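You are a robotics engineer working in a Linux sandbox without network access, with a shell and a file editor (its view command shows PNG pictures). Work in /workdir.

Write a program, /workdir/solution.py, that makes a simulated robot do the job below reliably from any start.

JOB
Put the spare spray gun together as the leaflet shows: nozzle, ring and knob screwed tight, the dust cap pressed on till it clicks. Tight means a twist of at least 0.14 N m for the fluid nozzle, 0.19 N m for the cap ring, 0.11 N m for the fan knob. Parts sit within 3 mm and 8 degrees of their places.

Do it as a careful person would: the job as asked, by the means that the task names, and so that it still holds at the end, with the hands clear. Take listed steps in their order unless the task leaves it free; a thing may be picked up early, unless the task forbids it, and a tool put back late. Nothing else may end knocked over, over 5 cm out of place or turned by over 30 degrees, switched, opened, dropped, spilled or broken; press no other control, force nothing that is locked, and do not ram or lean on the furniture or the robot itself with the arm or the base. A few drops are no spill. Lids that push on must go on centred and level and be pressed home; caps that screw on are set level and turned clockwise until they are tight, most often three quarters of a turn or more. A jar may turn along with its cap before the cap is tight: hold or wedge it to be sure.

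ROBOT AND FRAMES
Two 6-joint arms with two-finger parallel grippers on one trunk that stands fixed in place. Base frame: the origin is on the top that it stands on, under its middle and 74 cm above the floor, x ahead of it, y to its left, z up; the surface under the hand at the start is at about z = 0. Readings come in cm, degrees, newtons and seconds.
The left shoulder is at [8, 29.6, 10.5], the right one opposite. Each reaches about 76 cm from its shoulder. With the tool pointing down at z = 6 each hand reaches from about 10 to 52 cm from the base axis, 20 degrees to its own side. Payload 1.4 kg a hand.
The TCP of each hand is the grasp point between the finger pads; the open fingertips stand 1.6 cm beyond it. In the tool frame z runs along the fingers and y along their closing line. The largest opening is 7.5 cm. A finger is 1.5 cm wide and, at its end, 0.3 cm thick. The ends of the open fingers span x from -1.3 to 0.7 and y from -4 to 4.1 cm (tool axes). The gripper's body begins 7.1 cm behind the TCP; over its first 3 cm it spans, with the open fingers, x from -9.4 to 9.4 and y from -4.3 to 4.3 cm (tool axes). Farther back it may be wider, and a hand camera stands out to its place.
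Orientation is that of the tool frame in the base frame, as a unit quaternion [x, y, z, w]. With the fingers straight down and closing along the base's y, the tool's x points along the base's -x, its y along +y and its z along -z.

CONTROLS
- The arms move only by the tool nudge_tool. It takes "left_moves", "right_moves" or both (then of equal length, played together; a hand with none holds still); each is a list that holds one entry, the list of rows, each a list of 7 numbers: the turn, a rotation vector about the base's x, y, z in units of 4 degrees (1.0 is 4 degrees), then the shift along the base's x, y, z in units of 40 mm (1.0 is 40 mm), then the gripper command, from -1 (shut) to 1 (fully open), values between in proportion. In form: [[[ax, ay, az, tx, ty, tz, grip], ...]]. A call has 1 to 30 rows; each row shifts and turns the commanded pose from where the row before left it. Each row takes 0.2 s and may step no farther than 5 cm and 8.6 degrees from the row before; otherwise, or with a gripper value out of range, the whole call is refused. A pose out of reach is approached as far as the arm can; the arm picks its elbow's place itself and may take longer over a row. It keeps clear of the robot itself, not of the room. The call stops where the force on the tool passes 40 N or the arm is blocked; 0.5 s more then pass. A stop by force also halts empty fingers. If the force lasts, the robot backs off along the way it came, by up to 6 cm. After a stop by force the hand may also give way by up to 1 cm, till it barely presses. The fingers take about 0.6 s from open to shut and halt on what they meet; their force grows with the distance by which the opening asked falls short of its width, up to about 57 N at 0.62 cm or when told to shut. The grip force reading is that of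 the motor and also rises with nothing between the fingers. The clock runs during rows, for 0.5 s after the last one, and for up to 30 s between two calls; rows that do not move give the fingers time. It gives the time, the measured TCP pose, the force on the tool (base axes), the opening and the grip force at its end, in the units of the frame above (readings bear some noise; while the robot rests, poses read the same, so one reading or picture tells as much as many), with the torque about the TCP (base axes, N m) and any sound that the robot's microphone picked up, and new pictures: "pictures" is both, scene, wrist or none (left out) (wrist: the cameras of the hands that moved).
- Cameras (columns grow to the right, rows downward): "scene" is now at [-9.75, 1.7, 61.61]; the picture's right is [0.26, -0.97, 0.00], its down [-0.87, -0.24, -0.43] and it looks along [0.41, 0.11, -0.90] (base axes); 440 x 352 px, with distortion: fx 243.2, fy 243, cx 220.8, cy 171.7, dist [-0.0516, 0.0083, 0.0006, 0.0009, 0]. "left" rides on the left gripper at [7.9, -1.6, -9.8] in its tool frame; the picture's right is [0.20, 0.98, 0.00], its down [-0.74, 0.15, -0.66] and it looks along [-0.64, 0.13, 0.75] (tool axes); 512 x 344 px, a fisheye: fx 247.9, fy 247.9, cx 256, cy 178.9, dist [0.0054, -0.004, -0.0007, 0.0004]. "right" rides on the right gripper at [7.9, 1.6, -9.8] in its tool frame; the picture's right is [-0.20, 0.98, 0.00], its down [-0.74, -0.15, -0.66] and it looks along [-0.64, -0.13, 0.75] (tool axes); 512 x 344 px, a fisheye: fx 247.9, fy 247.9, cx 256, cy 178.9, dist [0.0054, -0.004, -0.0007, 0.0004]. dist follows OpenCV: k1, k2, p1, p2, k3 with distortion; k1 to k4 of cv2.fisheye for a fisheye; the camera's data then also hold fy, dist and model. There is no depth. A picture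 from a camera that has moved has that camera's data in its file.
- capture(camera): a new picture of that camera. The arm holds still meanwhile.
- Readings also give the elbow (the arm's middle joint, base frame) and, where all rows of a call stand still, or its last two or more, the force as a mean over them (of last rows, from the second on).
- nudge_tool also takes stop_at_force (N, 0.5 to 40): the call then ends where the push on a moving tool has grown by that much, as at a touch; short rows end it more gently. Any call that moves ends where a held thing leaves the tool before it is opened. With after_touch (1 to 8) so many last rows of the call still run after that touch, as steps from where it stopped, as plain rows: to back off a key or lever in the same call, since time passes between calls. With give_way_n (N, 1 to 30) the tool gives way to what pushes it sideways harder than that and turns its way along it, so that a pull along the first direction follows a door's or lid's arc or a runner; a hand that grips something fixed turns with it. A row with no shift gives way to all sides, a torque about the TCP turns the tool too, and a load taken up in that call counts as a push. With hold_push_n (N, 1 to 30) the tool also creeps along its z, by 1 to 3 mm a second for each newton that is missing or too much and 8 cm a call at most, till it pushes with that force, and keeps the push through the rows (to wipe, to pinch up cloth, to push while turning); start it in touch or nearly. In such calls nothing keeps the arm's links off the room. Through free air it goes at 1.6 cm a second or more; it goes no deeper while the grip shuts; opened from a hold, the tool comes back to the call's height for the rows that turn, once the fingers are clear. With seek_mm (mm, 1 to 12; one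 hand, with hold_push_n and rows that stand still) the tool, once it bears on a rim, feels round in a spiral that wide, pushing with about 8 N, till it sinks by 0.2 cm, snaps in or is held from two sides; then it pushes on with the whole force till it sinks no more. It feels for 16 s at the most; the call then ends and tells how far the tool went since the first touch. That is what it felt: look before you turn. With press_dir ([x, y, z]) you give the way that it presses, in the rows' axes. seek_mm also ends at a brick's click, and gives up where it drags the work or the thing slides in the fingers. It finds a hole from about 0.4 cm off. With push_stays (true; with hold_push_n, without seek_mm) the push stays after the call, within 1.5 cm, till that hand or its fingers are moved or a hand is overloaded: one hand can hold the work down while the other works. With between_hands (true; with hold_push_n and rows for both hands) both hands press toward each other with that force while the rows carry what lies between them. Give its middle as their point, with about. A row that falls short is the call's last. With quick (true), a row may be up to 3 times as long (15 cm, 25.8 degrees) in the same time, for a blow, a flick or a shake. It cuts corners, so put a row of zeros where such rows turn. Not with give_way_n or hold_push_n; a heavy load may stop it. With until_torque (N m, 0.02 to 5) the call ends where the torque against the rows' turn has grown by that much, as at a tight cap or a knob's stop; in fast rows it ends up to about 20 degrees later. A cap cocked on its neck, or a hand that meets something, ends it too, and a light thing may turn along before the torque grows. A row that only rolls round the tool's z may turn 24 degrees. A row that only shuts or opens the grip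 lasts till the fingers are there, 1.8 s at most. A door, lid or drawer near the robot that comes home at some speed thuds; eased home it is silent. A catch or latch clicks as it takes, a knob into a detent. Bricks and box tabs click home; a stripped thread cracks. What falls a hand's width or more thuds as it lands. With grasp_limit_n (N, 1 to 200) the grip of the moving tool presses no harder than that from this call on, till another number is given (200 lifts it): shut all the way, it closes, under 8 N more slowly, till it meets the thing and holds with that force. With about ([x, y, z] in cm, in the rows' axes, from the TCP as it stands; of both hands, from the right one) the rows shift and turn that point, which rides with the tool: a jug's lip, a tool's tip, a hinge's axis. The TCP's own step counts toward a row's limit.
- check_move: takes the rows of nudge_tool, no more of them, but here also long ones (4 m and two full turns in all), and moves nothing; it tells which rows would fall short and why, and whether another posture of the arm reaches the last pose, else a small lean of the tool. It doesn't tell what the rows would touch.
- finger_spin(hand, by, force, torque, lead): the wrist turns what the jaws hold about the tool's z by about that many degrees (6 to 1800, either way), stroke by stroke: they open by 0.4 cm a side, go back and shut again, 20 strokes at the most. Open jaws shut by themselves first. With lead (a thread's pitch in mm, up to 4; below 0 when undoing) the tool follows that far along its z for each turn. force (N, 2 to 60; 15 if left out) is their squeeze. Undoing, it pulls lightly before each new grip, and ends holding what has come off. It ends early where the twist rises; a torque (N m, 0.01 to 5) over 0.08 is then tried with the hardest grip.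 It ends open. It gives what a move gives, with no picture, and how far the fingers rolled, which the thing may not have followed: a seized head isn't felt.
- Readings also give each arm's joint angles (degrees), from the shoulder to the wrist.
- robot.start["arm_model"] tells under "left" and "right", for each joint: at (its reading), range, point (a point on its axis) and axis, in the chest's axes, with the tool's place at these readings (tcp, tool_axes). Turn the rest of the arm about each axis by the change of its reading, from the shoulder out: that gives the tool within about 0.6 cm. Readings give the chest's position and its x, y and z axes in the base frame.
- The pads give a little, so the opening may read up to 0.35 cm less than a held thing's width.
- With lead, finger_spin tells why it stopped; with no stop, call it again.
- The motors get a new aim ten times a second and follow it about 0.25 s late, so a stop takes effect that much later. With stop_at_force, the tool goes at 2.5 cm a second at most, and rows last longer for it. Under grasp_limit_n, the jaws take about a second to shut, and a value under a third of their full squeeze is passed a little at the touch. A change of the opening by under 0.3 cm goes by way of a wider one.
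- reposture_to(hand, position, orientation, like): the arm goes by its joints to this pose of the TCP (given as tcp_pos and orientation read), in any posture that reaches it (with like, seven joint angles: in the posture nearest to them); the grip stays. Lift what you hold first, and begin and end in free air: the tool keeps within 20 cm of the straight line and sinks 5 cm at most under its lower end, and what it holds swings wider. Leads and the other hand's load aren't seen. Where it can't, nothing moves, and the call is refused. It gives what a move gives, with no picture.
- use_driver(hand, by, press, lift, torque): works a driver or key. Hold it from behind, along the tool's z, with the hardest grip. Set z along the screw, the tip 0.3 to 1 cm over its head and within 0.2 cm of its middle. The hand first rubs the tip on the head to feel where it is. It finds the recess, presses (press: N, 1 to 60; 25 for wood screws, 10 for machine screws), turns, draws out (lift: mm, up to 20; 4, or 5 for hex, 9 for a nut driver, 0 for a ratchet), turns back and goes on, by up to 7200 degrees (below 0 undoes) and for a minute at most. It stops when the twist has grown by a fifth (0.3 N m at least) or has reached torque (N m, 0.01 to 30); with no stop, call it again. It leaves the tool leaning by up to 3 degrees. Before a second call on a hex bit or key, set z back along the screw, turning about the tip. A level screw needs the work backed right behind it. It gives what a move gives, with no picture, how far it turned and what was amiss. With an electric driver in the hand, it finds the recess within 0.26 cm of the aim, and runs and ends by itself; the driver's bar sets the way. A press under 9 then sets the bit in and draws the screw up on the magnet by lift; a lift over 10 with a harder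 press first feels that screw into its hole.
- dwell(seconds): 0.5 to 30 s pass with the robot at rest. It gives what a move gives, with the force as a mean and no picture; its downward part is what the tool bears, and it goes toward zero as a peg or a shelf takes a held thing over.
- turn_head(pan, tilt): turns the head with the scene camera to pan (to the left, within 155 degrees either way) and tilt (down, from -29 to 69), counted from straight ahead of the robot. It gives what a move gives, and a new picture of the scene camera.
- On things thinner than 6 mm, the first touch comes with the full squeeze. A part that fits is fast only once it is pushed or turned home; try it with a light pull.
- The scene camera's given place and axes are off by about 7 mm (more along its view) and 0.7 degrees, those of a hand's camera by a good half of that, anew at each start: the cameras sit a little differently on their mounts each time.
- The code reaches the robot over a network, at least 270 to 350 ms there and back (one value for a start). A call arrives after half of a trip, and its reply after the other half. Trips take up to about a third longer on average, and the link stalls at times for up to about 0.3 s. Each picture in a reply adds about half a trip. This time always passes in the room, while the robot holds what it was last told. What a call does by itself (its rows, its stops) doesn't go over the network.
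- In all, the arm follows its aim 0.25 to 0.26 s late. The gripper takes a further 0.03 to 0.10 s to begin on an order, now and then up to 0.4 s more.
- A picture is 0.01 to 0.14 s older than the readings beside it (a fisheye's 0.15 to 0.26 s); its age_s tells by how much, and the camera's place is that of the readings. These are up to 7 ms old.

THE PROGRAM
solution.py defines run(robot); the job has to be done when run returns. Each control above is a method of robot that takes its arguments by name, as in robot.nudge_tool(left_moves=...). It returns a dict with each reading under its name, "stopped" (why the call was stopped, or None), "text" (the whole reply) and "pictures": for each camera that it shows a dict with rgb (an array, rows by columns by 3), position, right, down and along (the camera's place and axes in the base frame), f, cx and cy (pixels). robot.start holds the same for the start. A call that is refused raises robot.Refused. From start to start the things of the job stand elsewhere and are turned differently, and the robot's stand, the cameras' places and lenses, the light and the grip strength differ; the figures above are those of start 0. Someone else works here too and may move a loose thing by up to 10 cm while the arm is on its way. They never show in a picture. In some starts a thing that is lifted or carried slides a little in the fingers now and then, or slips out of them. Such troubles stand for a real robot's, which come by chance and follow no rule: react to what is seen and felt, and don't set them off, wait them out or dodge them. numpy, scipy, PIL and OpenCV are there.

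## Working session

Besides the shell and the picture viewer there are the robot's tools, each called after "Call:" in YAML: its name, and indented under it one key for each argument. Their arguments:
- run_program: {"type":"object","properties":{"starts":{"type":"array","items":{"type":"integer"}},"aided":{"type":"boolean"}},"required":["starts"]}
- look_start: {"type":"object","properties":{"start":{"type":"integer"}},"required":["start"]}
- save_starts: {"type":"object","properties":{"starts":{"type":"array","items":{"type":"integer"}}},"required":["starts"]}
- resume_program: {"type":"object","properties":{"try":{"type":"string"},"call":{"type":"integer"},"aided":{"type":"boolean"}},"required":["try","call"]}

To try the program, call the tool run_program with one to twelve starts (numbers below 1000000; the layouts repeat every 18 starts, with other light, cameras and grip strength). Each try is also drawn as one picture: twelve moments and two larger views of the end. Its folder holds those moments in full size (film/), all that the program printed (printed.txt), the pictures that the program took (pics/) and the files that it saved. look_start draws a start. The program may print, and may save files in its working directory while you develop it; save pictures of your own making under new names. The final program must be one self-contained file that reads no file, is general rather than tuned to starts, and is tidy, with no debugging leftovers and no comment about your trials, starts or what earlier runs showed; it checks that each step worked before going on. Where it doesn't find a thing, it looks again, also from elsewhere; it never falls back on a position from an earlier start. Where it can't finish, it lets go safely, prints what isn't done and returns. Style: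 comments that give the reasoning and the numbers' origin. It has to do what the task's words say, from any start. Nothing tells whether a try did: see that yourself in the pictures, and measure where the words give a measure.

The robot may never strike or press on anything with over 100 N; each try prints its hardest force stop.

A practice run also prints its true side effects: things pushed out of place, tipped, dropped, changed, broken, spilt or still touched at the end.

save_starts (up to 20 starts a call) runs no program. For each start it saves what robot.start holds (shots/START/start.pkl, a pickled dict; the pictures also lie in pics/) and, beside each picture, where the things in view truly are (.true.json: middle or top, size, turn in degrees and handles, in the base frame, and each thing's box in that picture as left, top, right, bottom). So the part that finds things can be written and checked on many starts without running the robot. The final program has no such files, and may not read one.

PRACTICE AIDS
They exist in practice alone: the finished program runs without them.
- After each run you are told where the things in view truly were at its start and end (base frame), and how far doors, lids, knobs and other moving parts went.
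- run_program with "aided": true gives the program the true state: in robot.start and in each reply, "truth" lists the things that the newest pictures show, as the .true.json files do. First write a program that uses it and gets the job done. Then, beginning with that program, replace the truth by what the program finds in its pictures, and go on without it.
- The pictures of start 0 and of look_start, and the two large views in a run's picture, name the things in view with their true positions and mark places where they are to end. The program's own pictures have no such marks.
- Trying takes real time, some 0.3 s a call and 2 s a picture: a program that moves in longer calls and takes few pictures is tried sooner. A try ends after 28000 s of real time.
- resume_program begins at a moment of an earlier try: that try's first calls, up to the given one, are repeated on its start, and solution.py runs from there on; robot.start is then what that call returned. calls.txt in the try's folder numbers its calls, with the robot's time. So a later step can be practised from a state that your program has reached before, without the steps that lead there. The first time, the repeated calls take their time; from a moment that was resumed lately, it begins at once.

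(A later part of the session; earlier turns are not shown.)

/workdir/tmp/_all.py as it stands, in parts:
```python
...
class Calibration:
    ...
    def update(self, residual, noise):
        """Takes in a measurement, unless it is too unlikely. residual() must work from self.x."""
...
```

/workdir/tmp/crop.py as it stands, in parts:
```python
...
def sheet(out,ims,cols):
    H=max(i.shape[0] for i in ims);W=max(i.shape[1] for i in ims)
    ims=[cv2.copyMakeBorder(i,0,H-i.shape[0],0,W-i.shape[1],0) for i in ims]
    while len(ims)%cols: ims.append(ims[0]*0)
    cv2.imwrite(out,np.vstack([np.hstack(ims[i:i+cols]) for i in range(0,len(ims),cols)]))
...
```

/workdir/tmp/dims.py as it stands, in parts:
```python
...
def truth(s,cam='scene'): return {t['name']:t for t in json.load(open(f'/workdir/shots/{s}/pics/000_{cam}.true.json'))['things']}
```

```bash
cd /workdir; cat src/h_arm.py src/i_cell.py
```

```text
# ---------------------------------------------------------------- calibration

class Calibration:
    """A Kalman filter for the gun's place and for what makes each hand lie elsewhere than it is read.

    Joint offsets, a slightly tilted base and the camera's seat explain the gun's looks from all sides
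    to 0.4 mm. What is left is the slack: it holds only near the posture where it was seen."""

    SPREADS = {"offset": (1.2, 1, 1, 3, 2, 2.5), "slack": (0.1, 0.05, 0.05, 0.06, 0.09, 0.09),
               "base": (0.3, 0.3, 0.2, 0.6, 0.6, 0.01), "mount": (0.4, 0.4, 0.4, 0.4, 0.4, 0.4)}

    def __init__(self):
        names = [(side, name) for side in ("left", "right") for name in self.SPREADS]
        self.index = {key: slice(3 + 6 * i, 9 + 6 * i) for i, key in enumerate(names)}
        self.spread = np.concatenate([(1, 1, 2), *(self.SPREADS[name] for _, name in names)])
        self.x, self.P = np.zeros(len(self.spread)), np.diag(self.spread ** 2)

    def get(self, side, name):
        return self.x[self.index[side, name]]

    def forget_slack(self, side, degrees_moved):
        keep = np.ones(len(self.x))
        keep[self.index[side, "slack"]] = 0.8 * np.exp(-degrees_moved / 8)
        self.x *= keep
        self.P = self.P * np.outer(keep, keep) + np.diag((1 - keep ** 2) * self.spread ** 2)

    def update(self, residual, noise):
        """Takes in a measurement, unless it is too unlikely. residual() must work from self.x."""
        before = self.x.copy()
        for _ in range(2):
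            here, r, H = self.x.copy(), residual(), []
            for step in 1e-3 * np.eye(len(here)):
                self.x = here + step
                H.append((r - residual()) / 1e-3)
            H = np.array(H).T
            S = H @ self.P @ H.T + noise
            surprise = r + H @ (here - before)
            gain = self.P @ H.T @ np.linalg.inv(S)
            self.x = before + gain @ surprise
        self.last = surprise @ np.linalg.solve(S, surprise)
        if self.last > 60:
            self.x = before
            return False
        self.P = self.P - gain @ S @ gain.T
        return True


# ---------------------------------------------------------------- one arm

class Blocked(Exception):
    """A motion found no way, or was stopped."""


OPEN = 7.5
# Friction lets each motor rest this far (degrees) behind its aim; from back-and-forth steps.
DEAD_BAND = vec(0.22, 0.42, 0.5, 0.35, 0.3, 0.33)
# The base joint bears no weight, so its link floats in the gear's play.
PLAY = vec(0.13, 0, 0, 0, 0, 0)


class Arm:
    """Moves one arm. Postures are those of the motors; poses are true ones, by the calibration."""

    def __init__(self, robot, side, room, calibration):
        self.robot, self.side, self.room, self.calibration = robot, side, room, calibration
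        self.chain = Chain(robot.start, side)
        self.nominal_mount = nominal_mount(side)
        self.other = None
        self.part, self.held = None, None       # what the hand holds, and its pose in the tool's frame
        self.link = self.chain.at.copy()
        self.read(robot.start)
        self.aim, self.centre, self.seen_from = self.q.copy(), np.zeros(6), self.q.copy()
        self.opening = OPEN

    def read(self, reply):
        def value(name):
            return reply[f"{self.side}_{name}"]
        T = pose(value("tcp_pos"), Rotation.from_quat(value("orientation")).as_matrix())
        self.q = self.chain.posture(value("joint angles"), T)
        self.link = np.clip(self.link, self.q - PLAY, self.q + PLAY)
        self.gap, self.force, self.moment = value("finger_gap"), vec(*value("ft_force")), vec(*value("moment"))
        self.reply = reply

    # -- where things are

    def errors(self):
        offset, slack, base, mount = (self.calibration.get(self.side, name) for name in Calibration.SPREADS)
        return offset + slack, pose(base[:3]) @ about(self.chain.base, base[3:])

    @property
    def mount(self):
        return moved(self.nominal_mount, self.calibration.get(self.side, "mount"), np.zeros(3))

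    def tools(self, postures):
        offset, base = self.errors()
        return base @ self.chain.forward(postures + offset)[0]

    @property
    def tool(self):
        return self.tools(self.link)[0]

    @property
    def camera(self):
        return self.tool @ self.mount

    def solve(self, poses, seed=None):
        """Postures for these poses, and how many degrees each keeps from the joints' ends (-99: none)."""
        offset, base = self.errors()
        q, reached = self.chain.inverse(inv(base) @ poses, seed)
        q = q - offset
        return q, np.where(reached, np.minimum(q - self.chain.low, self.chain.high - q).min(1), -99)

    def balls(self, postures, gap=None):
        """Middles and radii of balls that cover the hand, with its load, and of those that cover the arm."""
        hand = hand_balls(self.gap if gap is None else gap, self.nominal_mount[:3, 3])
        if self.part:
            hand = np.vstack([hand, (*apply(self.held, self.part.middle), np.hypot(self.part.radius, self.part.height / 2))])
        T = self.tools(postures)
        rods = list(zip(self.chain.links(postures), (2, 6, 6, 2)))
        return ((np.einsum("nij,bj->nbi", T[:, :3, :3], hand[:, :3]) + T[:, None, :3, 3], hand[:, 3]),
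                (np.concatenate([np.linspace(a, b, n, axis=1) for (a, b, _), n in rods], 1),
                 np.concatenate([np.full(n, r) for (_, _, r), n in rods])))

    def clearance(self, postures, skip=(), gap=None):
        """How far (cm) the arm keeps from the room, from its own base and from the other arm."""
        postures = np.atleast_2d(postures)
        (hand, hand_radii), (arm, arm_radii) = self.balls(postures, gap)
        points, radii = np.concatenate([hand, arm[:, 4:]], 1), np.r_[hand_radii, arm_radii[4:]]
        best = (self.room.distance(points, skip) - radii).min(1)
        for a, b, radius in self.chain.links(postures)[:2]:
            best = np.minimum(best, (rod_distance(hand, a, b) - hand_radii - radius).min(1))
        if "other arm" not in skip:
            for middles, other_radii in self.other.balls(self.other.q[None]):
                apart = cdist(points.reshape(-1, 3), middles[0]).reshape(*points.shape[:2], -1)
                best = np.minimum(best, (apart - other_radii - radii[:, None]).min((1, 2)) - 1.5)
        return best

    # -- moving

    def play(self, aims, **options):
        """Sends the motors through these aims, a row each. Tells why the robot stopped, if it did."""
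        aims = np.array(aims)
        for i in range(0, len(aims), 30):
            chunk = aims[i:i + 30]
            T = self.chain.forward(np.vstack([self.aim, chunk]))[0]
            grip = float(np.clip(2 * self.opening / OPEN - 1, -1, 1))
            rows = [[*(rotvec(b[:3, :3] @ a[:3, :3].T) / 4).tolist(), *((b - a)[:3, 3] / 4).tolist(), grip]
                    for a, b in zip(T, T[1:])]
            motor = before = self.q
            for aim in chunk - self.centre:
                motor = np.clip(motor, aim - DEAD_BAND, aim + DEAD_BAND)
                self.link = np.clip(self.link, motor - PLAY, motor + PLAY)
            self.read(self.robot.nudge_tool(**{f"{self.side}_moves": [rows]}, **options))
            self.aim = chunk[-1].copy()
            if self.reply["stopped"]:
                self.aim = self.q + self.centre
                return self.reply["stopped"]
        return None

    def learn_centre(self, before):
        """After a move through free air: a motor that turned rests at the trailing end of its dead band."""
        behind, turned = self.aim - self.q, self.q - before
        self.centre = np.clip(self.centre, behind - DEAD_BAND, behind + DEAD_BAND)
        self.centre += 0.6 * (np.abs(turned) > 0.12) * (behind - np.sign(turned) * DEAD_BAND - self.centre)

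    def aims_for(self, postures):
        """Aims that take the links through these postures, leading each by its friction and play."""
        steps = np.diff(np.vstack([self.link, postures]), axis=0)
        lead, aims = (self.aim - self.centre - self.link) / (DEAD_BAND + PLAY), []
        for q, step in zip(postures, steps):
            lead = np.clip(lead + step / 0.05, -1, 1)
            aims.append(q + self.centre + lead * (DEAD_BAND + PLAY))
        return aims

    def follow(self, postures, free=True, rest=1):
        postures = np.array(postures)
        before = np.vstack([self.q, postures])[max(len(postures) - 2, 0)]
        aims = self.aims_for(postures)
        stopped = self.play(aims + aims[-1:] * rest)
        if stopped:
            raise Blocked(f"the {self.side} arm was stopped: {stopped}")
        if free:
            self.learn_centre(before)

    def travel(self, goal, margin=2.5, skip=()):
        """Goes to a posture by a free way."""
        way = route(lambda q: self.clearance(q, skip), self.q, goal, self.chain.low, self.chain.high, margin)
        if way is None:
            raise Blocked(f"the {self.side} arm found no free way")
        legs = [between(a, b, 1.25) for a, b in zip(way, way[1:])]
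        # Short steps at each corner keep the lagging arm from cutting it.
        self.follow(np.vstack([np.vstack([leg[:-1], 0.75 * leg[-1] + 0.25 * np.vstack([a, leg])[-2], leg[-1]])
                               for a, leg in zip(way, legs)]))

    def line(self, goal, step=1.0):
        """Postures that take the tool straight to a pose, in steps of so many cm (or four times as many degrees)."""
        here = self.tool
        shift, spin = goal[:3, 3] - here[:3, 3], rotvec(goal[:3, :3] @ here[:3, :3].T)
        n = int(max(np.linalg.norm(shift), np.linalg.norm(spin) / 4) / step) + 1
        poses = [pose(here[:3, 3] + t * shift, turn(t * spin) @ here[:3, :3]) for t in np.linspace(0, 1, n + 1)[1:]]
        postures, room = self.solve(np.array(poses), self.q)
        if room.min() < -1:
            raise Blocked(f"a pose is out of the {self.side} arm's reach")
        return np.clip(postures, self.chain.low + 0.7, self.chain.high - 0.7)

    def glide(self, goal, step=1.0, free=True):
        self.follow(self.line(goal, step), free)

    def settle(self, goal, within=(0.05, 0.05, 0.1), tries=8):
        """Corrects the pose till the readings put the tool within so many cm of the goal."""
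        for _ in range(tries):
            if np.all(np.abs(goal[:3, 3] - self.tool[:3, 3]) < within):
                return True
            self.glide(goal, 0.5)
        return False

    def set_fingers(self, opening, **options):
        self.opening = opening
        self.play([self.aim], **options)

    def picture(self):
        if np.any(self.q != self.seen_from):
            self.calibration.forget_slack(self.side, np.linalg.norm(self.q - self.seen_from))
        self.seen_from = self.q.copy()
        return Picture(self.robot.capture(camera=self.side)["pictures"][self.side])


# ---------------------------------------------------------------- seeing the workplace

# The arm folded up over its base, fingers ahead and about 30 cm high.
FOLDED = vec(0, -25, 80, 75, 90, 0)
GUN_PIVOT = 13 * Z


class Cell:
    """The robot with all that it knows of the workplace."""

    def __init__(self, robot):
        self.robot, self.room, self.calibration = robot, Room(), Calibration()
        self.arms = left, right = [Arm(robot, side, self.room, self.calibration) for side in ("left", "right")]
        left.other, right.other = right, left
        # The head's pole stands between the arms and leans back.
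        self.room.put("pole", [pillar(5, (0, 4), (-0.5, 0)), pillar(3, (0, 25), (-1.5, 0)), pillar(6, (25, 70), (-5, 0))])
        self.places = {}        # the poses of the parts that lie on the table
        self.fitted = []        # the parts that are on the gun
        self.leaflet = None

    @property
    def gun(self):
        return on_table(*self.calibration.x[:3])

    def note(self, part, T):
        self.places[part] = T
        self.room.put(part.name, part.room, T)

    def forget(self, part):
        self.places.pop(part, None)
        self.room.things.pop(part.name, None)

    def robot_mask(self, picture, camera, arms):
        """The pixels that these arms may hide."""
        mask = np.zeros(picture.rgb.shape[:2], np.uint8)
        for arm in arms:
            for middles, radii in arm.balls(arm.q[None]):
                seen = apply(inv(camera), middles[0])
                sizes = (radii + 1) * picture.f[0] / np.linalg.norm(seen, axis=1)
                for pixel, size, depth in zip(picture.project(seen), sizes, seen[:, 2]):
                    if depth > 3:
                        cv2.circle(mask, tuple(pixel.astype(int)), int(size * 1.15), 1, -1)
        return mask > 0

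    def find_fixtures(self, picture):
        """Finds the leaflet and the gun in a picture of the scene camera."""
        hidden = self.robot_mask(picture, picture.T, self.arms)
        leaflet, likeness = find_leaflet(picture, picture.T, hidden)
        gun, support = find_gun(picture, picture.T, hidden | covered(picture, inv(picture.T) @ leaflet, [LEAFLET]))
        if likeness < 0.45 or support < 0.45:
            return False
        self.leaflet = leaflet
        self.calibration.x[:3] = *gun[:2, 3], bearing(gun[:, 0])
        self.room.put("leaflet", LEAFLET_ROOM, leaflet)
        self.room.put("gun", GUN_ROOM, gun)
        return True

    def scenery(self, arm, without=None):
        """What may hide something from this hand's camera, as (pieces, pose in the camera's frame)."""
        view = inv(arm.camera)
        things = {"hand": (fingers(round(arm.gap, 1)), inv(arm.mount)), "gun": (GUN, view @ self.gun)}
        things.update({part: (part.pieces, view @ T) for part, T in self.places.items()})
        if arm.part:
            things[arm.part] = arm.part.pieces, inv(arm.mount) @ arm.held
        return [thing for name, thing in things.items() if name is not without and name != without]

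    def sight_fingers(self, arm, picture):
        """The blades' outline tells how the camera sits on the hand."""
        pieces, prior, pivot = fingers(round(arm.gap, 1)), inv(arm.mount), arm.mount[:3, 3]
        dark = np.clip((90 - picture.rgb.mean(-1)) / 30, 0, 1)
        start = slide_to_edges(picture, pieces, prior, reach=20, likeness={"finger": dark})
        fit = Fit(picture, pieces, inv(arm.nominal_mount), np.full(6, 0.5), pivot=pivot, start=start, reach=8)
        noise = 2 * fit.cov + np.diag(vec(0.04, 0.04, 0.04, 0.15, 0.15, 0.15) ** 2)
        return fit.support > 0.75 and self.calibration.update(lambda: difference(inv(arm.mount), fit.T, pivot), noise)

    def sight_gun(self, arm, picture, reach=6):
        """Fits the gun in a hand's picture and corrects the calibration by it."""
        def expected():
            return inv(arm.camera) @ self.gun

        others = self.scenery(arm, "gun")
        for reach in (reach, 2 * reach + 6)[:1 + (reach < 20)]:
            start = expected()
            if reach > 8:
                start = slide_to_edges(picture, GUN, start, others, reach, {"brass": brass_likeness(picture)})
                start = Fit(picture, GUN, expected(), (2, 2, 2, 4, 4, 4), others, GUN_PIVOT, start, reach=9).T
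            spread = vec(2, 2, 2, 4, 4, 4) if reach > 8 else vec(0.4, 0.4, 0.4, 1.2, 1.2, 1.2)
            fit = Fit(picture, GUN, expected(), spread, others, GUN_PIVOT, start, reach=5)
            noise = fit.cov + np.diag(vec(0.01, 0.01, 0.01, 0.08, 0.08, 0.08) ** 2)
            if fit.support > 0.7 and fit.count > 80 and self.calibration.update(
                    lambda: difference(expected(), fit.T, GUN_PIVOT), noise):
                self.room.put("gun", GUN_ROOM, self.gun)
                return fit
        return None

    def calibrate(self, arm):
        """Looks at the gun from several sides. Each look is also a look at the table around it."""
        seen, pictures = 0, []
        out = bearing(self.gun[:3, 3] - arm.chain.base)
        for side, back, height, pitch in ((0, 11, 22, 28), (50, 9, 19, 22), (20, 16, 11, 30), (-50, 9, 19, 22),
                                          (-15, 6, 22, 35), (30, 12, 22, 30), (-30, 14, 13, 30)):
            # A gun that is far from this arm is looked at from farther off, and more from the front.
            tries = [(out + side * share, back + more) for more in range(0, 30, 3) for share in (1, 0.7, 0.4)]
            poses = np.array([pose(self.gun[:3, 3] + height * Z - turn(Z * heading) @ X * distance,
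                                   hand_axes(heading, pitch)) for heading, distance in tries])
            postures, room = arm.solve(poses)
            good = (room > 3) & (arm.clearance(postures) > 3)
            if not good.any():
                continue
            arm.travel(postures[good][0], margin=3)
            picture = arm.picture()
            if seen < 3:
                self.sight_fingers(arm, picture)
            seen += self.sight_gun(arm, picture, (36, 16, 10)[min(seen, 2)]) is not None
            pictures.append((picture, arm.link.copy()))
            if seen == 5:
                break
        return seen >= 3
```

```bash
cd /workdir; cat tmp/v.py tmp/logged.py tmp/dry.py tmp/dims.py; cat shots/7/pics/000_scene.true.json | head -80; ls shots/7 shots/7/pics
```

```text
import sys,json,pickle,glob,os
sys.path.insert(0,'/workdir/tmp')
from crop import crop,sheet
_src=''.join(open(f).read() for f in sorted(glob.glob('/workdir/src/[a-y]_*.py')))
exec(compile(_src,'/workdir/tmp/_all.py','exec'))
open('/workdir/tmp/_all.py','w').write(_src)
np.set_printoptions(precision=2,suppress=True,linewidth=170)
def load(path):
    path=path.replace('.png','')
    d=json.load(open(path+'.json')); d['rgb']=cv2.imread(path+'.png')[...,::-1].copy()
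    p=Picture(d); p.name=path; return p
def start(s): return pickle.load(open(f'/workdir/shots/{s}/start.pkl','rb'))
def draw(pic,sets,sc=3,box=None,label=None,margin=15):
    """sets: list of (pixels,color bgr)"""
    allp=np.vstack([s[0] for s in sets]+[np.zeros((0,2))])
    if box is None:
        if len(allp)==0: box=(0,0,*pic.size.astype(int))
        else:
            lo=np.maximum(allp.min(0)-margin,0).astype(int); hi=np.minimum(allp.max(0)+margin,pic.size).astype(int); box=(*lo,*hi)
    x0,y0,x1,y1=box
    im=cv2.resize(np.clip(pic.rgb,0,255).astype(np.uint8)[y0:y1,x0:x1,::-1],None,fx=sc,fy=sc,interpolation=cv2.INTER_CUBIC)
    for px,col in sets:
        for u,v in px:
            cv2.circle(im,(int(((u-x0+.5)*sc-.5)*16),int(((v-y0+.5)*sc-.5)*16)),12 if sc>2 else 8,col,-1,cv2.LINE_AA,4)
    if pic.fisheye: im=im[::-1,::-1].copy()
    if label: cv2.putText(im,label,(3,12),0,0.4,(0,255,255),1)
    return im
def loadlog(run):
    L=pickle.load(open(f'/workdir/runs/{run}/log.pkl','rb'))
    for r in [L['start']]+[c[2] for c in L['calls']]:
        for v in r['pictures'].values(): v['rgb']=cv2.imdecode(v['rgb'],cv2.IMREAD_UNCHANGED)
    return L
COLS=[(200,60,0),(0,0,220),(0,150,0),(160,0,160),(0,150,200),(80,80,80)]
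def plot(series,title='',size=(260,200),lim=None):
    im=np.full((size[1],size[0],3),255,np.uint8); A=np.vstack([np.c_[x,y] for x,y in series])
    lo,hi=(A.min(0),A.max(0)) if lim is None else map(np.array,lim); pad=(hi-lo)*.06+1e-6; lo=lo-pad; hi=hi+pad
    f=lambda p:((np.array(p,float)-lo)/(hi-lo)*size*(1,-1)+(0,size[1])).astype(int)
    for k in (0,1):
        st=10**np.floor(np.log10((hi-lo)[k]/2.5)); st*=5 if (hi-lo)[k]/st>15 else 2 if (hi-lo)[k]/st>8 else 1
        for t in np.arange(np.ceil(lo[k]/st)*st,hi[k],st):
            a,b=(f((t,lo[1])),f((t,hi[1]))) if k==0 else (f((lo[0],t)),f((hi[0],t)))
            cv2.line(im,tuple(a),tuple(b),(225,225,225),1); cv2.putText(im,f'{t:.3g}' if abs(t)>1e-9 else '0',tuple(a+(2,-2)),0,.3,(90,90,90),1)
    for (x,y),c in zip(series,COLS*9):
        P=f(np.c_[x,y]); cv2.polylines(im,[P.reshape(-1,1,2)],False,c,1,cv2.LINE_AA)
        for p in P: cv2.circle(im,tuple(p),2,c,-1)
    cv2.putText(im,title,(30,12),0,.4,(0,0,0),1); return cv2.copyMakeBorder(im,1,1,1,1,0)


import pickle, time
class Logged:
    def __init__(self, robot):
        self._r, self.start, self.Refused, self.log = robot, robot.start, robot.Refused, []
    def __getattr__(self, name):
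        f = getattr(self._r, name)
        def call(**kw):
            r = f(**kw); self.log.append((name, kw, r)); return r
        return call
    def save(self, extra=None):
        def slim(r):
            r = dict(r); r['pictures'] = {k: {**v, 'rgb': cv2.imencode('.png', np.ascontiguousarray(v['rgb']))[1]} for k, v in (r.get('pictures') or {}).items()}
            return r
        pickle.dump(dict(start=slim(self.start), calls=[(n, kw, slim(r)) for n, kw, r in self.log], extra=extra), open('log.pkl', 'wb'))
# kinematic dry run: follows rows exactly
import pickle,sys,copy,numpy as np,os
sys.path.insert(0,'/workdir'); os.chdir('/tmp')
import solution as S
from scipy.spatial.transform import Rotation as Rot
class Rb:
    class Refused(Exception): pass
    def __init__(s,n):
        s.start=pickle.load(open(f'/workdir/shots/{n}/start.pkl','rb')); s.c={h:S.Chain(s.start,h) for h in('left','right')}
        s.q={h:c.at.copy() for h,c in s.c.items()}; s.g={h:7.5 for h in s.c}; s.n=0; s.rows=0
    def reply(s):
        r=dict(s.start)
        for h,c in s.c.items():
            T=c.forward(s.q[h])[0][0]; r[h+'_tcp_pos']=T[:3,3]; r[h+'_orientation']=Rot.from_matrix(T[:3,:3]).as_quat(); r[h+'_joint angles']=np.insert(s.q[h],2,0); r[h+'_finger_gap']=s.g[h]
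        return r
    def nudge_tool(s,**k):
        s.n+=1
        for h,c in s.c.items():
            for row in k.get(h+'_moves',[[]])[0]:
                row=np.array(row); s.rows+=1; assert np.linalg.norm(row[:3])*4<=8.6 and np.linalg.norm(row[3:6])*4<=5,row
                T=c.forward(s.q[h])[0][0]; T=S.pose(T[:3,3]+row[3:6]*4,S.turn(row[:3]*4)@T[:3,:3])
                q,m=c.inverse(T,s.q[h]); s.q[h]=q[0]; s.g[h]=(row[6]+1)*3.75
                if m[0]<0: print('LIMIT',h,q)
        return s.reply()
for n in sys.argv[1:]:
    r=Rb(n); S.run(r); print('calls',r.n,'rows',r.rows)
# generic calibration of model dimensions over many pictures, poses marginalised
from v import *
def calibrate(build,P,obs,free,iters=5,reach=4,prior=0.3,width=0.9,verbose=True):
    """build(P,o)->(pieces,others(T)); obs: dict(pic,T,prior,spread,pivot)"""
    P=dict(P)
    for it in range(iters):
        H=np.eye(len(free))/prior**2; g=np.zeros(len(free)); sup=[]; rms=[]
        for o in obs:
            pic=o['pic']; pieces,oth=build(P,o); pv=np.array(o.get('pivot',(0,0,0)),float)
            f=Fit(pic,pieces,o['prior'],o['spread'],oth,pv,start=o['T'],reach=reach); o['T']=f.T; o['fit']=f
            if f.support<0.1: continue
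            c=Contour(pic,pieces,f.T,oth); off,st=edges_along(pic,c,reach)
            found,tr=match_edges(off,st,np.zeros(len(off)),width if it>1 else 2*width)
            J=pixel_jacobian(pic,c,f.T,pv)
            eye=inv(f.T)[:3,3]; idx={id(p):i for i,p in enumerate(pieces)}; own=np.array([idx[id(p)] for p in c.owners])
            def dist(pcs,only):
                out=np.zeros(len(own))
                for i in only:
                    m=own==i
                    if not m.any(): continue
                    p=pcs[i]; q=p.outline(eye) if isinstance(p,Solid) else p.points
                    # signed offset along the normal to the outline, on the tangent plane
                    px=c.pixels[m]; n=c.normals[m]
                    q=np.vstack([q,q[:1]]); q=np.vstack([np.linspace(q[k],q[k+1],12,endpoint=False) if np.linalg.norm(q[k]-q[k+1])>.4 else q[k:k+1] for k in range(len(q)-1)]+[q[:1]])
                    a=pic.project(apply(f.T,q)); A=a[:-1]; B=a[1:]-A
                    t=np.clip(((px[:,None]-A)*B).sum(-1)/((B*B).sum(-1)+1e-12),0,1); D=A+t[...,None]*B-px[:,None]
                    k=(D*D).sum(-1).argmin(1); out[m]=(D[np.arange(len(k)),k]*n).sum(-1)
                return out
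            K=[]
            for k in free:
                p2=build({**P,k:P[k]+0.02},o)[0]
                ch=[i for i,(a,b) in enumerate(zip(pieces,p2)) if a.points.shape!=b.points.shape or np.abs(a.points-b.points).max()>1e-9]
                K.append((dist(p2,ch)-dist(pieces,ch))/0.02)
            K=np.array(K).T
            S=np.diag(1/np.array(o['spread'],float)**2); d=difference(o['prior'],f.T,pv)
            Hpp=(J.T*tr)@J+S; Hpk=(J.T*tr)@K; gp=J.T@(tr*found)-S@d
            H+=(K.T*tr)@K-Hpk.T@np.linalg.solve(Hpp,Hpk); g+=K.T@(tr*found)-Hpk.T@np.linalg.solve(Hpp,gp)
            sup.append(f.support); rms.append(np.sqrt((tr*found**2).sum()/tr.sum()))
        d=np.linalg.solve(H,g)
        for k,x in zip(free,d): P[k]+=float(np.clip(x,-.25,.25))
        if verbose: print(it,'n',len(sup),'support',np.mean(sup).round(3),'rms',np.mean(rms).round(3),'step',np.abs(d).max().round(3),flush=True)
    sd=np.sqrt(np.diag(np.linalg.inv(H)))
    print(', '.join(f'{k}={P[k]:.3f}({s:.3f})' for k,s in zip(free,sd)))
    return P
def overlay(pic,f,sc=3,box=None,label=None):
    c=f.contour; good=f.trust>0.3
    return draw(pic,[(c.pixels[good],(0,255,0)),(c.pixels[~good],(0,0,255))],sc,box,label)
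MOUNT={'left':pose([7.88,-1.6,-9.77],Rotation.from_matrix(np.array([[0.203,0.9792,0],[-0.7385,0.1533,-0.6566],[-0.643,0.1333,0.7542]]).T).as_matrix()),
'right':pose([7.88,1.6,-9.77],Rotation.from_matrix(np.array([[-0.203,0.9792,0],[-0.7385,-0.1533,-0.6566],[-0.643,-0.1333,0.7542]]).T).as_matrix())}
def toolfit(pic,h,gap=7.5):
    T=inv(MOUNT[h]); F=fingers(gap)
    S=slide_to_edges(pic,F,T,reach=20,likeness={'finger':np.clip((90-pic.rgb.mean(-1))/30,0,1)})
    return Fit(pic,F,T,[.35,.35,.35,.35,.35,.35],pivot=MOUNT[h][:3,3],start=S,reach=8)
def brassy(pic):
    r,g,b=np.moveaxis(cv2.GaussianBlur(pic.rgb,(0,0),1),-1,0)
    return np.clip((((r+g)/2-b)/((r+g)/2+10)-0.2)/0.15,0,1)*(g>0.65*r)
GP=dict(px=4.35,py=5.95,pt=.8,qx=3.05,qy=3.3,qt=4.7,qv=.25,nr=2.1,bx=2.6,by=2.55,bb=8.0,bt=13.2,bv=.2,hr=1.85,ht=15.2,pr=.43,post=17.2,tip=18.3,er=.1,ax=1.3,ay=8.0,ab=9.3,at=12.05,av=.15,sy=6.64,sr=.3,st=13.24,ly=1.8,l0=10,l1=11.1,lx=.02,f0=4.75,f1=6.6,fz0=10.1,fz1=11.2,pcx=0,pcy=0)
def gunmodel(P,o=None):
    g=type('g',(),P)
    S=[block((g.pcx-g.px,g.pcx+g.px),(g.pcy-g.py,g.pcy+g.py),(0,g.pt),'iron',.08),block((-g.qx,g.qx),(-g.qy,g.qy),(0,g.qt),'iron',g.qv),
       lathe([(g.nr,g.qt),(g.nr,g.bb)],'black'),block((-g.bx,g.bx),(-g.by,g.by),(g.bb,g.bt),'brass',g.bv),
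       lathe([(g.hr,g.bt),(g.hr,g.ht)],'steel'),lathe([(g.pr,g.ht),(g.pr,g.post)],'steel',16),lathe([(g.er,g.post),(g.er,g.tip)],'steel',8,traced=False),
       block((-g.ax,g.ax),(-g.ay,-g.by+.3),(g.ab,g.at),'steel',g.av),lathe([(g.sr,g.at),(g.sr,g.st)],'steel',12,at=(0,-g.sy)),
       block((g.bx,g.bx+1.6),(-1.9,1.9),(9,12.5),'pipes',traced=False)]
    x=-g.bx-g.lx; S.append(Mark([(x,-g.ly,g.l0),(x,g.ly,g.l0),(x,g.ly,g.l1),(x,-g.ly,g.l1)],-X,'label'))
    x=-g.ax-g.lx; S.append(Mark([(x,-g.f0,g.fz0),(x,-g.f1,g.fz0),(x,-g.f1,g.fz1),(x,-g.f0,g.fz1)],-X,'label'))
    return S,(o or {}).get('others',())
def truth(s,cam='scene'): return {t['name']:t for t in json.load(open(f'/workdir/shots/{s}/pics/000_{cam}.true.json'))['things']}
{"time_s": 0.0, "things": [{"name": "air baffle", "centre": [26.2, 27.3, 2.2], "size": [3.5, 3.5, 0.8], "yaw": -81.0, "tilt": 0, "foot_top_z": [1.8, 2.6], "box": [133, 168, 145, 179]}, {"name": "nozzle seal", "centre": [27.1, 21.2, 2.0], "size": [2.0, 2.0, 0.4], "yaw": -81.0, "tilt": 0, "foot_top_z": [1.8, 2.2], "box": [155, 168, 162, 174]}, {"name": "air cap", "centre": [42.2, -31.4, 1.8], "size": [3.6, 3.6, 3.6], "yaw": -123.0, "tilt": 0, "foot_top_z": [0.0, 3.6], "box": [311, 131, 324, 144]}, {"name": "fluid nozzle", "centre": [38.1, 12.1, 1.1], "size": [1.9, 2.2, 2.2], "yaw": -83.0, "tilt": 0, "foot_top_z": [0.0, 2.2], "box": [188, 143, 194, 150]}, {"name": "cap ring", "centre": [23.7, -19.7, 1.4], "size": [4.8, 4.8, 2.8], "yaw": 97.0, "tilt": 0, "foot_top_z": [0.0, 2.8], "box": [281, 175, 300, 193]}, {"name": "dust cap", "centre": [15.4, -8.4, 1.7], "size": [3.7, 3.7, 3.4], "yaw": 4.0, "tilt": 0, "foot_top_z": [0.0, 3.5], "box": [248, 201, 262, 217]}, {"name": "fan knob", "centre": [31.1, -29.7, 1.1], "size": [2.4, 2.4, 2.2], "yaw": 82.0, "tilt":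 0, "foot_top_z": [0.0, 2.2], "box": [314, 160, 323, 168]}, {"name": "peg board", "centre": [26.6, 24.3, 1.2], "size": [12.0, 6.0, 2.4], "yaw": -81.0, "tilt": 0, "foot_top_z": [0.0, 2.4], "box": [130, 165, 169, 186]}, {"name": "leaflet", "centre": [54.1, 5.8, 13.3], "size": [42.0, 19.3, 26.5], "yaw": -87.0, "tilt": 0, "foot_top_z": [0.0, 26.5], "box": [136, 35, 280, 134]}, {"name": "sealed lacquer tin", "centre": [65.5, -49.0, 3.9], "size": [7.2, 7.2, 7.7], "yaw": -130.0, "tilt": 0, "foot_top_z": [0.0, 7.7], "box": [348, 75, 366, 100]}, {"name": "painted swatch", "centre": [66.5, 56.0, 0.9], "size": [10.0, 5.6, 1.8], "yaw": -65.0, "tilt": 0, "foot_top_z": [0.0, 1.8], "box": [80, 82, 107, 100]}]}shots/7:
pics
start.pkl

shots/7/pics:
000_left.json
000_left.png
000_left.true.json
000_right.json
000_right.png
000_right.true.json
000_scene.json
000_scene.png
000_scene.true.json
```

View /workdir/start0/pics/000_scene.png

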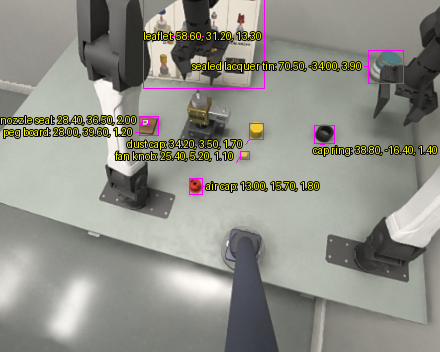

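```bash
cd /workdir; ls runs/007_start7 runs/007_start7/pics | head -60; cat tmp/crop.py; cat tmp/leaf.txt | head -30; cat runs/007_start7/printed.txt | head -20; ls pics
```

```text
runs/007_start7:
calls.txt
film
film.png
log.pkl
pics
printed.txt
solution.py

runs/007_start7/pics:
000_left.json
000_left.png
000_right.json
000_right.png
000_scene.json
000_scene.png
004_left.json
004_left.png
006_left.json
006_left.png
007_left.json
007_left.png
008_left.json
008_left.png
010_left.json
010_left.png
011_left.json
011_left.png
012_left.json
012_left.png
014_left.json
014_left.png
015_left.json
015_left.png
017_left.json
017_left.png
018_left.json
018_left.png
020_left.json
020_left.png
021_left.json
021_left.png
023_left.json
023_left.png
024_left.json
024_left.png
025_left.json
025_left.png
027_left.json
027_left.png
028_left.json
028_left.png
030_left.json
030_left.png
032_left.json
032_left.png
033_left.json
033_left.png
037_left.json
037_left.png
import sys,cv2,numpy as np
# crop.py out cols scale  file:x0,y0,x1,y1 ...  (coordinates in the 180deg rotated picture), with tick marks
def crop(f,box,sc,rot=True,im=None):
    im=cv2.imread(f) if im is None else im
    if rot: im=im[::-1,::-1]
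    x0,y0,x1,y1=box
    im=cv2.copyMakeBorder(im,0,200,0,200,0)
    c=cv2.resize(im[y0:y1,x0:x1],None,fx=sc,fy=sc,interpolation=cv2.INTER_CUBIC)
    for x in range((x0//10+1)*10,x1,10):
        X=int((x-x0+.5)*sc); cv2.line(c,(X,0),(X,6),(0,255,255),1)
        if x%20==0: cv2.putText(c,str(x),(X-12,18),0,0.4,(0,255,255),1)
    for y in range((y0//10+1)*10,y1,10):
        Y=int((y-y0+.5)*sc); cv2.line(c,(0,Y),(6,Y),(0,255,255),1)
        if y%20==0: cv2.putText(c,str(y),(8,Y+4),0,0.4,(0,255,255),1)
    return c
def sheet(out,ims,cols):
    H=max(i.shape[0] for i in ims);W=max(i.shape[1] for i in ims)
    ims=[cv2.copyMakeBorder(i,0,H-i.shape[0],0,W-i.shape[1],0) for i in ims]
    while len(ims)%cols: ims.append(ims[0]*0)
    cv2.imwrite(out,np.vstack([np.hstack(ims[i:i+cols]) for i in range(0,len(ims),cols)]))
if __name__=='__main__':
    out,cols,sc=sys.argv[1],int(sys.argv[2]),int(sys.argv[3])
    sheet(out,[crop(a.split(':')[0],list(map(int,a.split(':')[1].split(','))),sc) for a in sys.argv[4:]],cols)
".+.+++.++..+.+++.++..++.++................",
".+++.+++++.+++++++...+++++................",
".+.......#....+#+#.....+.#....+++#....+#+.",
".+.......+...+++++...+...+...+++++...++#+.",
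"...+#+....................................",
"...###++..................................",
"...###++...+##......+.......#+......##....",
"..+####.....+.......+.......+.......#+....",
".+######...+++.....+##......++......++....",
"...++++...++#+++...+##+....+##+....+#++...",
".........++++++++.+++++++.+++++....++++++.",
".#....##+#....##+#....##+........+++.+++..",
".+...++++....+++.+...+.+...+#+............",
".................+.........+##............",
"...+#+......++...+..+......###+#+######+..",
"...###+....+##...#..#+.....###+#+#####+#+.",
"...+##......#+...++.+.....+####..######+..",
"...+##+....+##...+++++...+######..........",
"..+#+++++..+##+..+++++....+++##...........",
"+++++++++.++++++++++.+++++++++++++++++++++",
gun [24.75114978  3.09266009  0.        ] -0.45014938728954507 0.69341743
left [-0.2 -0.5  0.1 -0.3  0.4  0.3] [-0.03  0.   -0.02]
left [-0.3  0.4 -0.1  0.2 -0.4 -0.3] [-0.03 -0.   -0.01]
left [-0.2  0.5 -0.2  0.3 -0.2 -0.3] [ 0.02  0.01 -0.01]
left [-0.2  0.6 -0.4  0.5 -0.5 -0.4] [-0.    0.01 -0.03]
left [-0.1 -0.4  0.5 -0.5 -0.2 -0.3] [0.03 0.02 0.02]
left [-0.2 -0.4  0.4 -0.3 -0.3 -0.6] [0.   0.   0.03]
left [-0.3 -0.2  0.1 -0.2 -0.4 -0.4] [ 0.03 -0.    0.04]
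left [-0.3  0.5 -0.6  0.5  0.3  0.2] [0.   0.02 0.01]
left [ 0.3  0.6 -0.3 -0.3  0.3  0.5] [-0.01  0.02 -0.03]
left [ 0.3  0.3 -0.5  0.6  0.3  0.5] [-0.01 -0.01  0.02]
left [ 0.2 -0.4  0.7 -0.6  0.3  0.2] [-0.01 -0.03  0.  ]
left [ 0.2 -0.2  0.5 -0.3  0.6  0.4] [-0.    0.03  0.01]
left [-0.6  0.  -0.4 -0.5 -0.8 -0.8] [ 0.01  0.03 -0.  ]
left [ 0.1 -0.4 -0.4  0.4  0.4 -0.2] [-0.02 -0.   -0.01]
left [-0.5  0.5 -0.5  0.5  0.2  0.2] [-0.    0.03 -0.03]
left [-0.4 -0.5  0.5 -0.5 -0.4 -0.6] [-0.    0.02  0.02]
left [ 0.2 -0.3  0.4  0.6  0.3  0.5] [0.02 0.01 0.01]
left [-0.2  0.5 -0.7 -0.1 -0.5 -0.4] [-0.01 -0.01  0.03]
left [ 0.5  0.2 -0.4 -0.3  0.5  0.7] [-0.01 -0.   -0.  ]
```

```bash
cd /workdir; python - <<'E'
import sys; sys.path.insert(0,'tmp')
from dims import *
for s in range(18):
    T={}
    for c in ('scene','left','right'): T.update(truth(s,c))
    print(s, ' '.join(f"{n.split()[-1][:4] if n!='air cap' else 'airc'}({T[n]['centre'][0]:.0f},{T[n]['centre'][1]:.0f})" if n in T else f"{n.split()[-1][:4]}(?)" for n in ['air baffle','nozzle seal','fluid nozzle','air cap','cap ring','dust cap','fan knob','leaflet']))
E
```

```text
0 baff(28,43) seal(28,36) nozz(39,17) airc(13,16) ring(39,-16) cap(34,4) knob(25,5) leaf(59,31)
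1 baff(30,30) seal(33,25) nozz(21,32) airc(28,-23) ring(42,4) cap(12,-12) knob(45,22) leaf(61,13)
2 baff(27,21) seal(27,15) nozz(40,1) airc(20,6) ring(36,-15) cap(42,-34) knob(40,11) leaf(61,-6)
3 baff(12,-3) seal(18,-6) nozz(11,5) airc(33,-5) ring(24,-31) cap(37,-30) knob(40,-25) leaf(52,1)
4 baff(32,31) seal(32,25) nozz(41,21) airc(13,0) ring(26,-17) cap(41,8) knob(40,-20) leaf(58,-7)
5 baff(20,42) seal(23,37) nozz(34,31) airc(21,10) ring(32,7) cap(55,-2) knob(19,18) leaf(57,28)
6 baff(34,46) seal(33,40) nozz(14,44) airc(31,-18) ring(24,29) cap(14,-7) knob(28,3) leaf(56,8)
7 baff(26,27) seal(27,21) nozz(38,12) airc(42,-31) ring(24,-20) cap(15,-8) knob(31,-30) leaf(54,6)
8 baff(22,29) seal(24,23) nozz(11,12) airc(38,7) ring(34,-15) cap(12,-4) knob(25,-14) leaf(57,2)
9 baff(32,29) seal(32,23) nozz(35,14) airc(15,-7) ring(24,-34) cap(23,16) knob(48,-16) leaf(54,15)
10 baff(16,4) seal(?) nozz(35,-25) airc(26,-29) ring(38,-7) cap(50,-24) knob(30,-1) leaf(54,0)
11 baff(34,18) seal(34,12) nozz(18,-6) airc(15,7) ring(27,-22) cap(?) knob(17,-23) leaf(56,8)
12 baff(36,34) seal(36,28) nozz(26,4) airc(11,-15) ring(10,-5) cap(17,11) knob(31,0) leaf(61,6)
13 baff(19,23) seal(?) nozz(35,29) airc(37,18) ring(14,-2) cap(22,-30) knob(22,3) leaf(59,20)
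14 baff(21,38) seal(?) nozz(22,3) airc(32,-25) ring(15,-5) cap(34,8) knob(28,28) leaf(54,23)
15 baff(17,22) seal(19,16) nozz(37,34) airc(27,-14) ring(29,-27) cap(19,3) knob(36,-13) leaf(57,-4)
16 baff(31,47) seal(31,41) nozz(22,30) airc(25,3) ring(21,-15) cap(38,10) knob(46,7) leaf(57,32)
17 baff(14,-7) seal(17,-13) nozz(48,-14) cap(?) ring(44,-35) cap(52,-36) knob(35,-32) leaf(60,0)
```

```bash
cd /workdir; python - <<'E'
import sys; sys.path.insert(0,'tmp')
from v import *
import glob
ims=[cv2.imread(f)[::-1,::-1] for f in sorted(glob.glob('runs/007_start7/pics/*_left.png'))[1:13:2]]
sheet('tmp/a.png',ims,3)
E
cat runs/007_start7/calls.txt | head -12
```

```text
1 5.4 s nudge_tool
2 8.6 s nudge_tool
3 13.3 s nudge_tool
4 15.8 s nudge_tool
5 18.2 s nudge_tool
6 20.7 s nudge_tool
7 23.2 s nudge_tool
8 25.7 s nudge_tool
9 28.2 s nudge_tool
10 30.8 s nudge_tool
11 33.4 s nudge_tool
12 36.9 s nudge_tool
```

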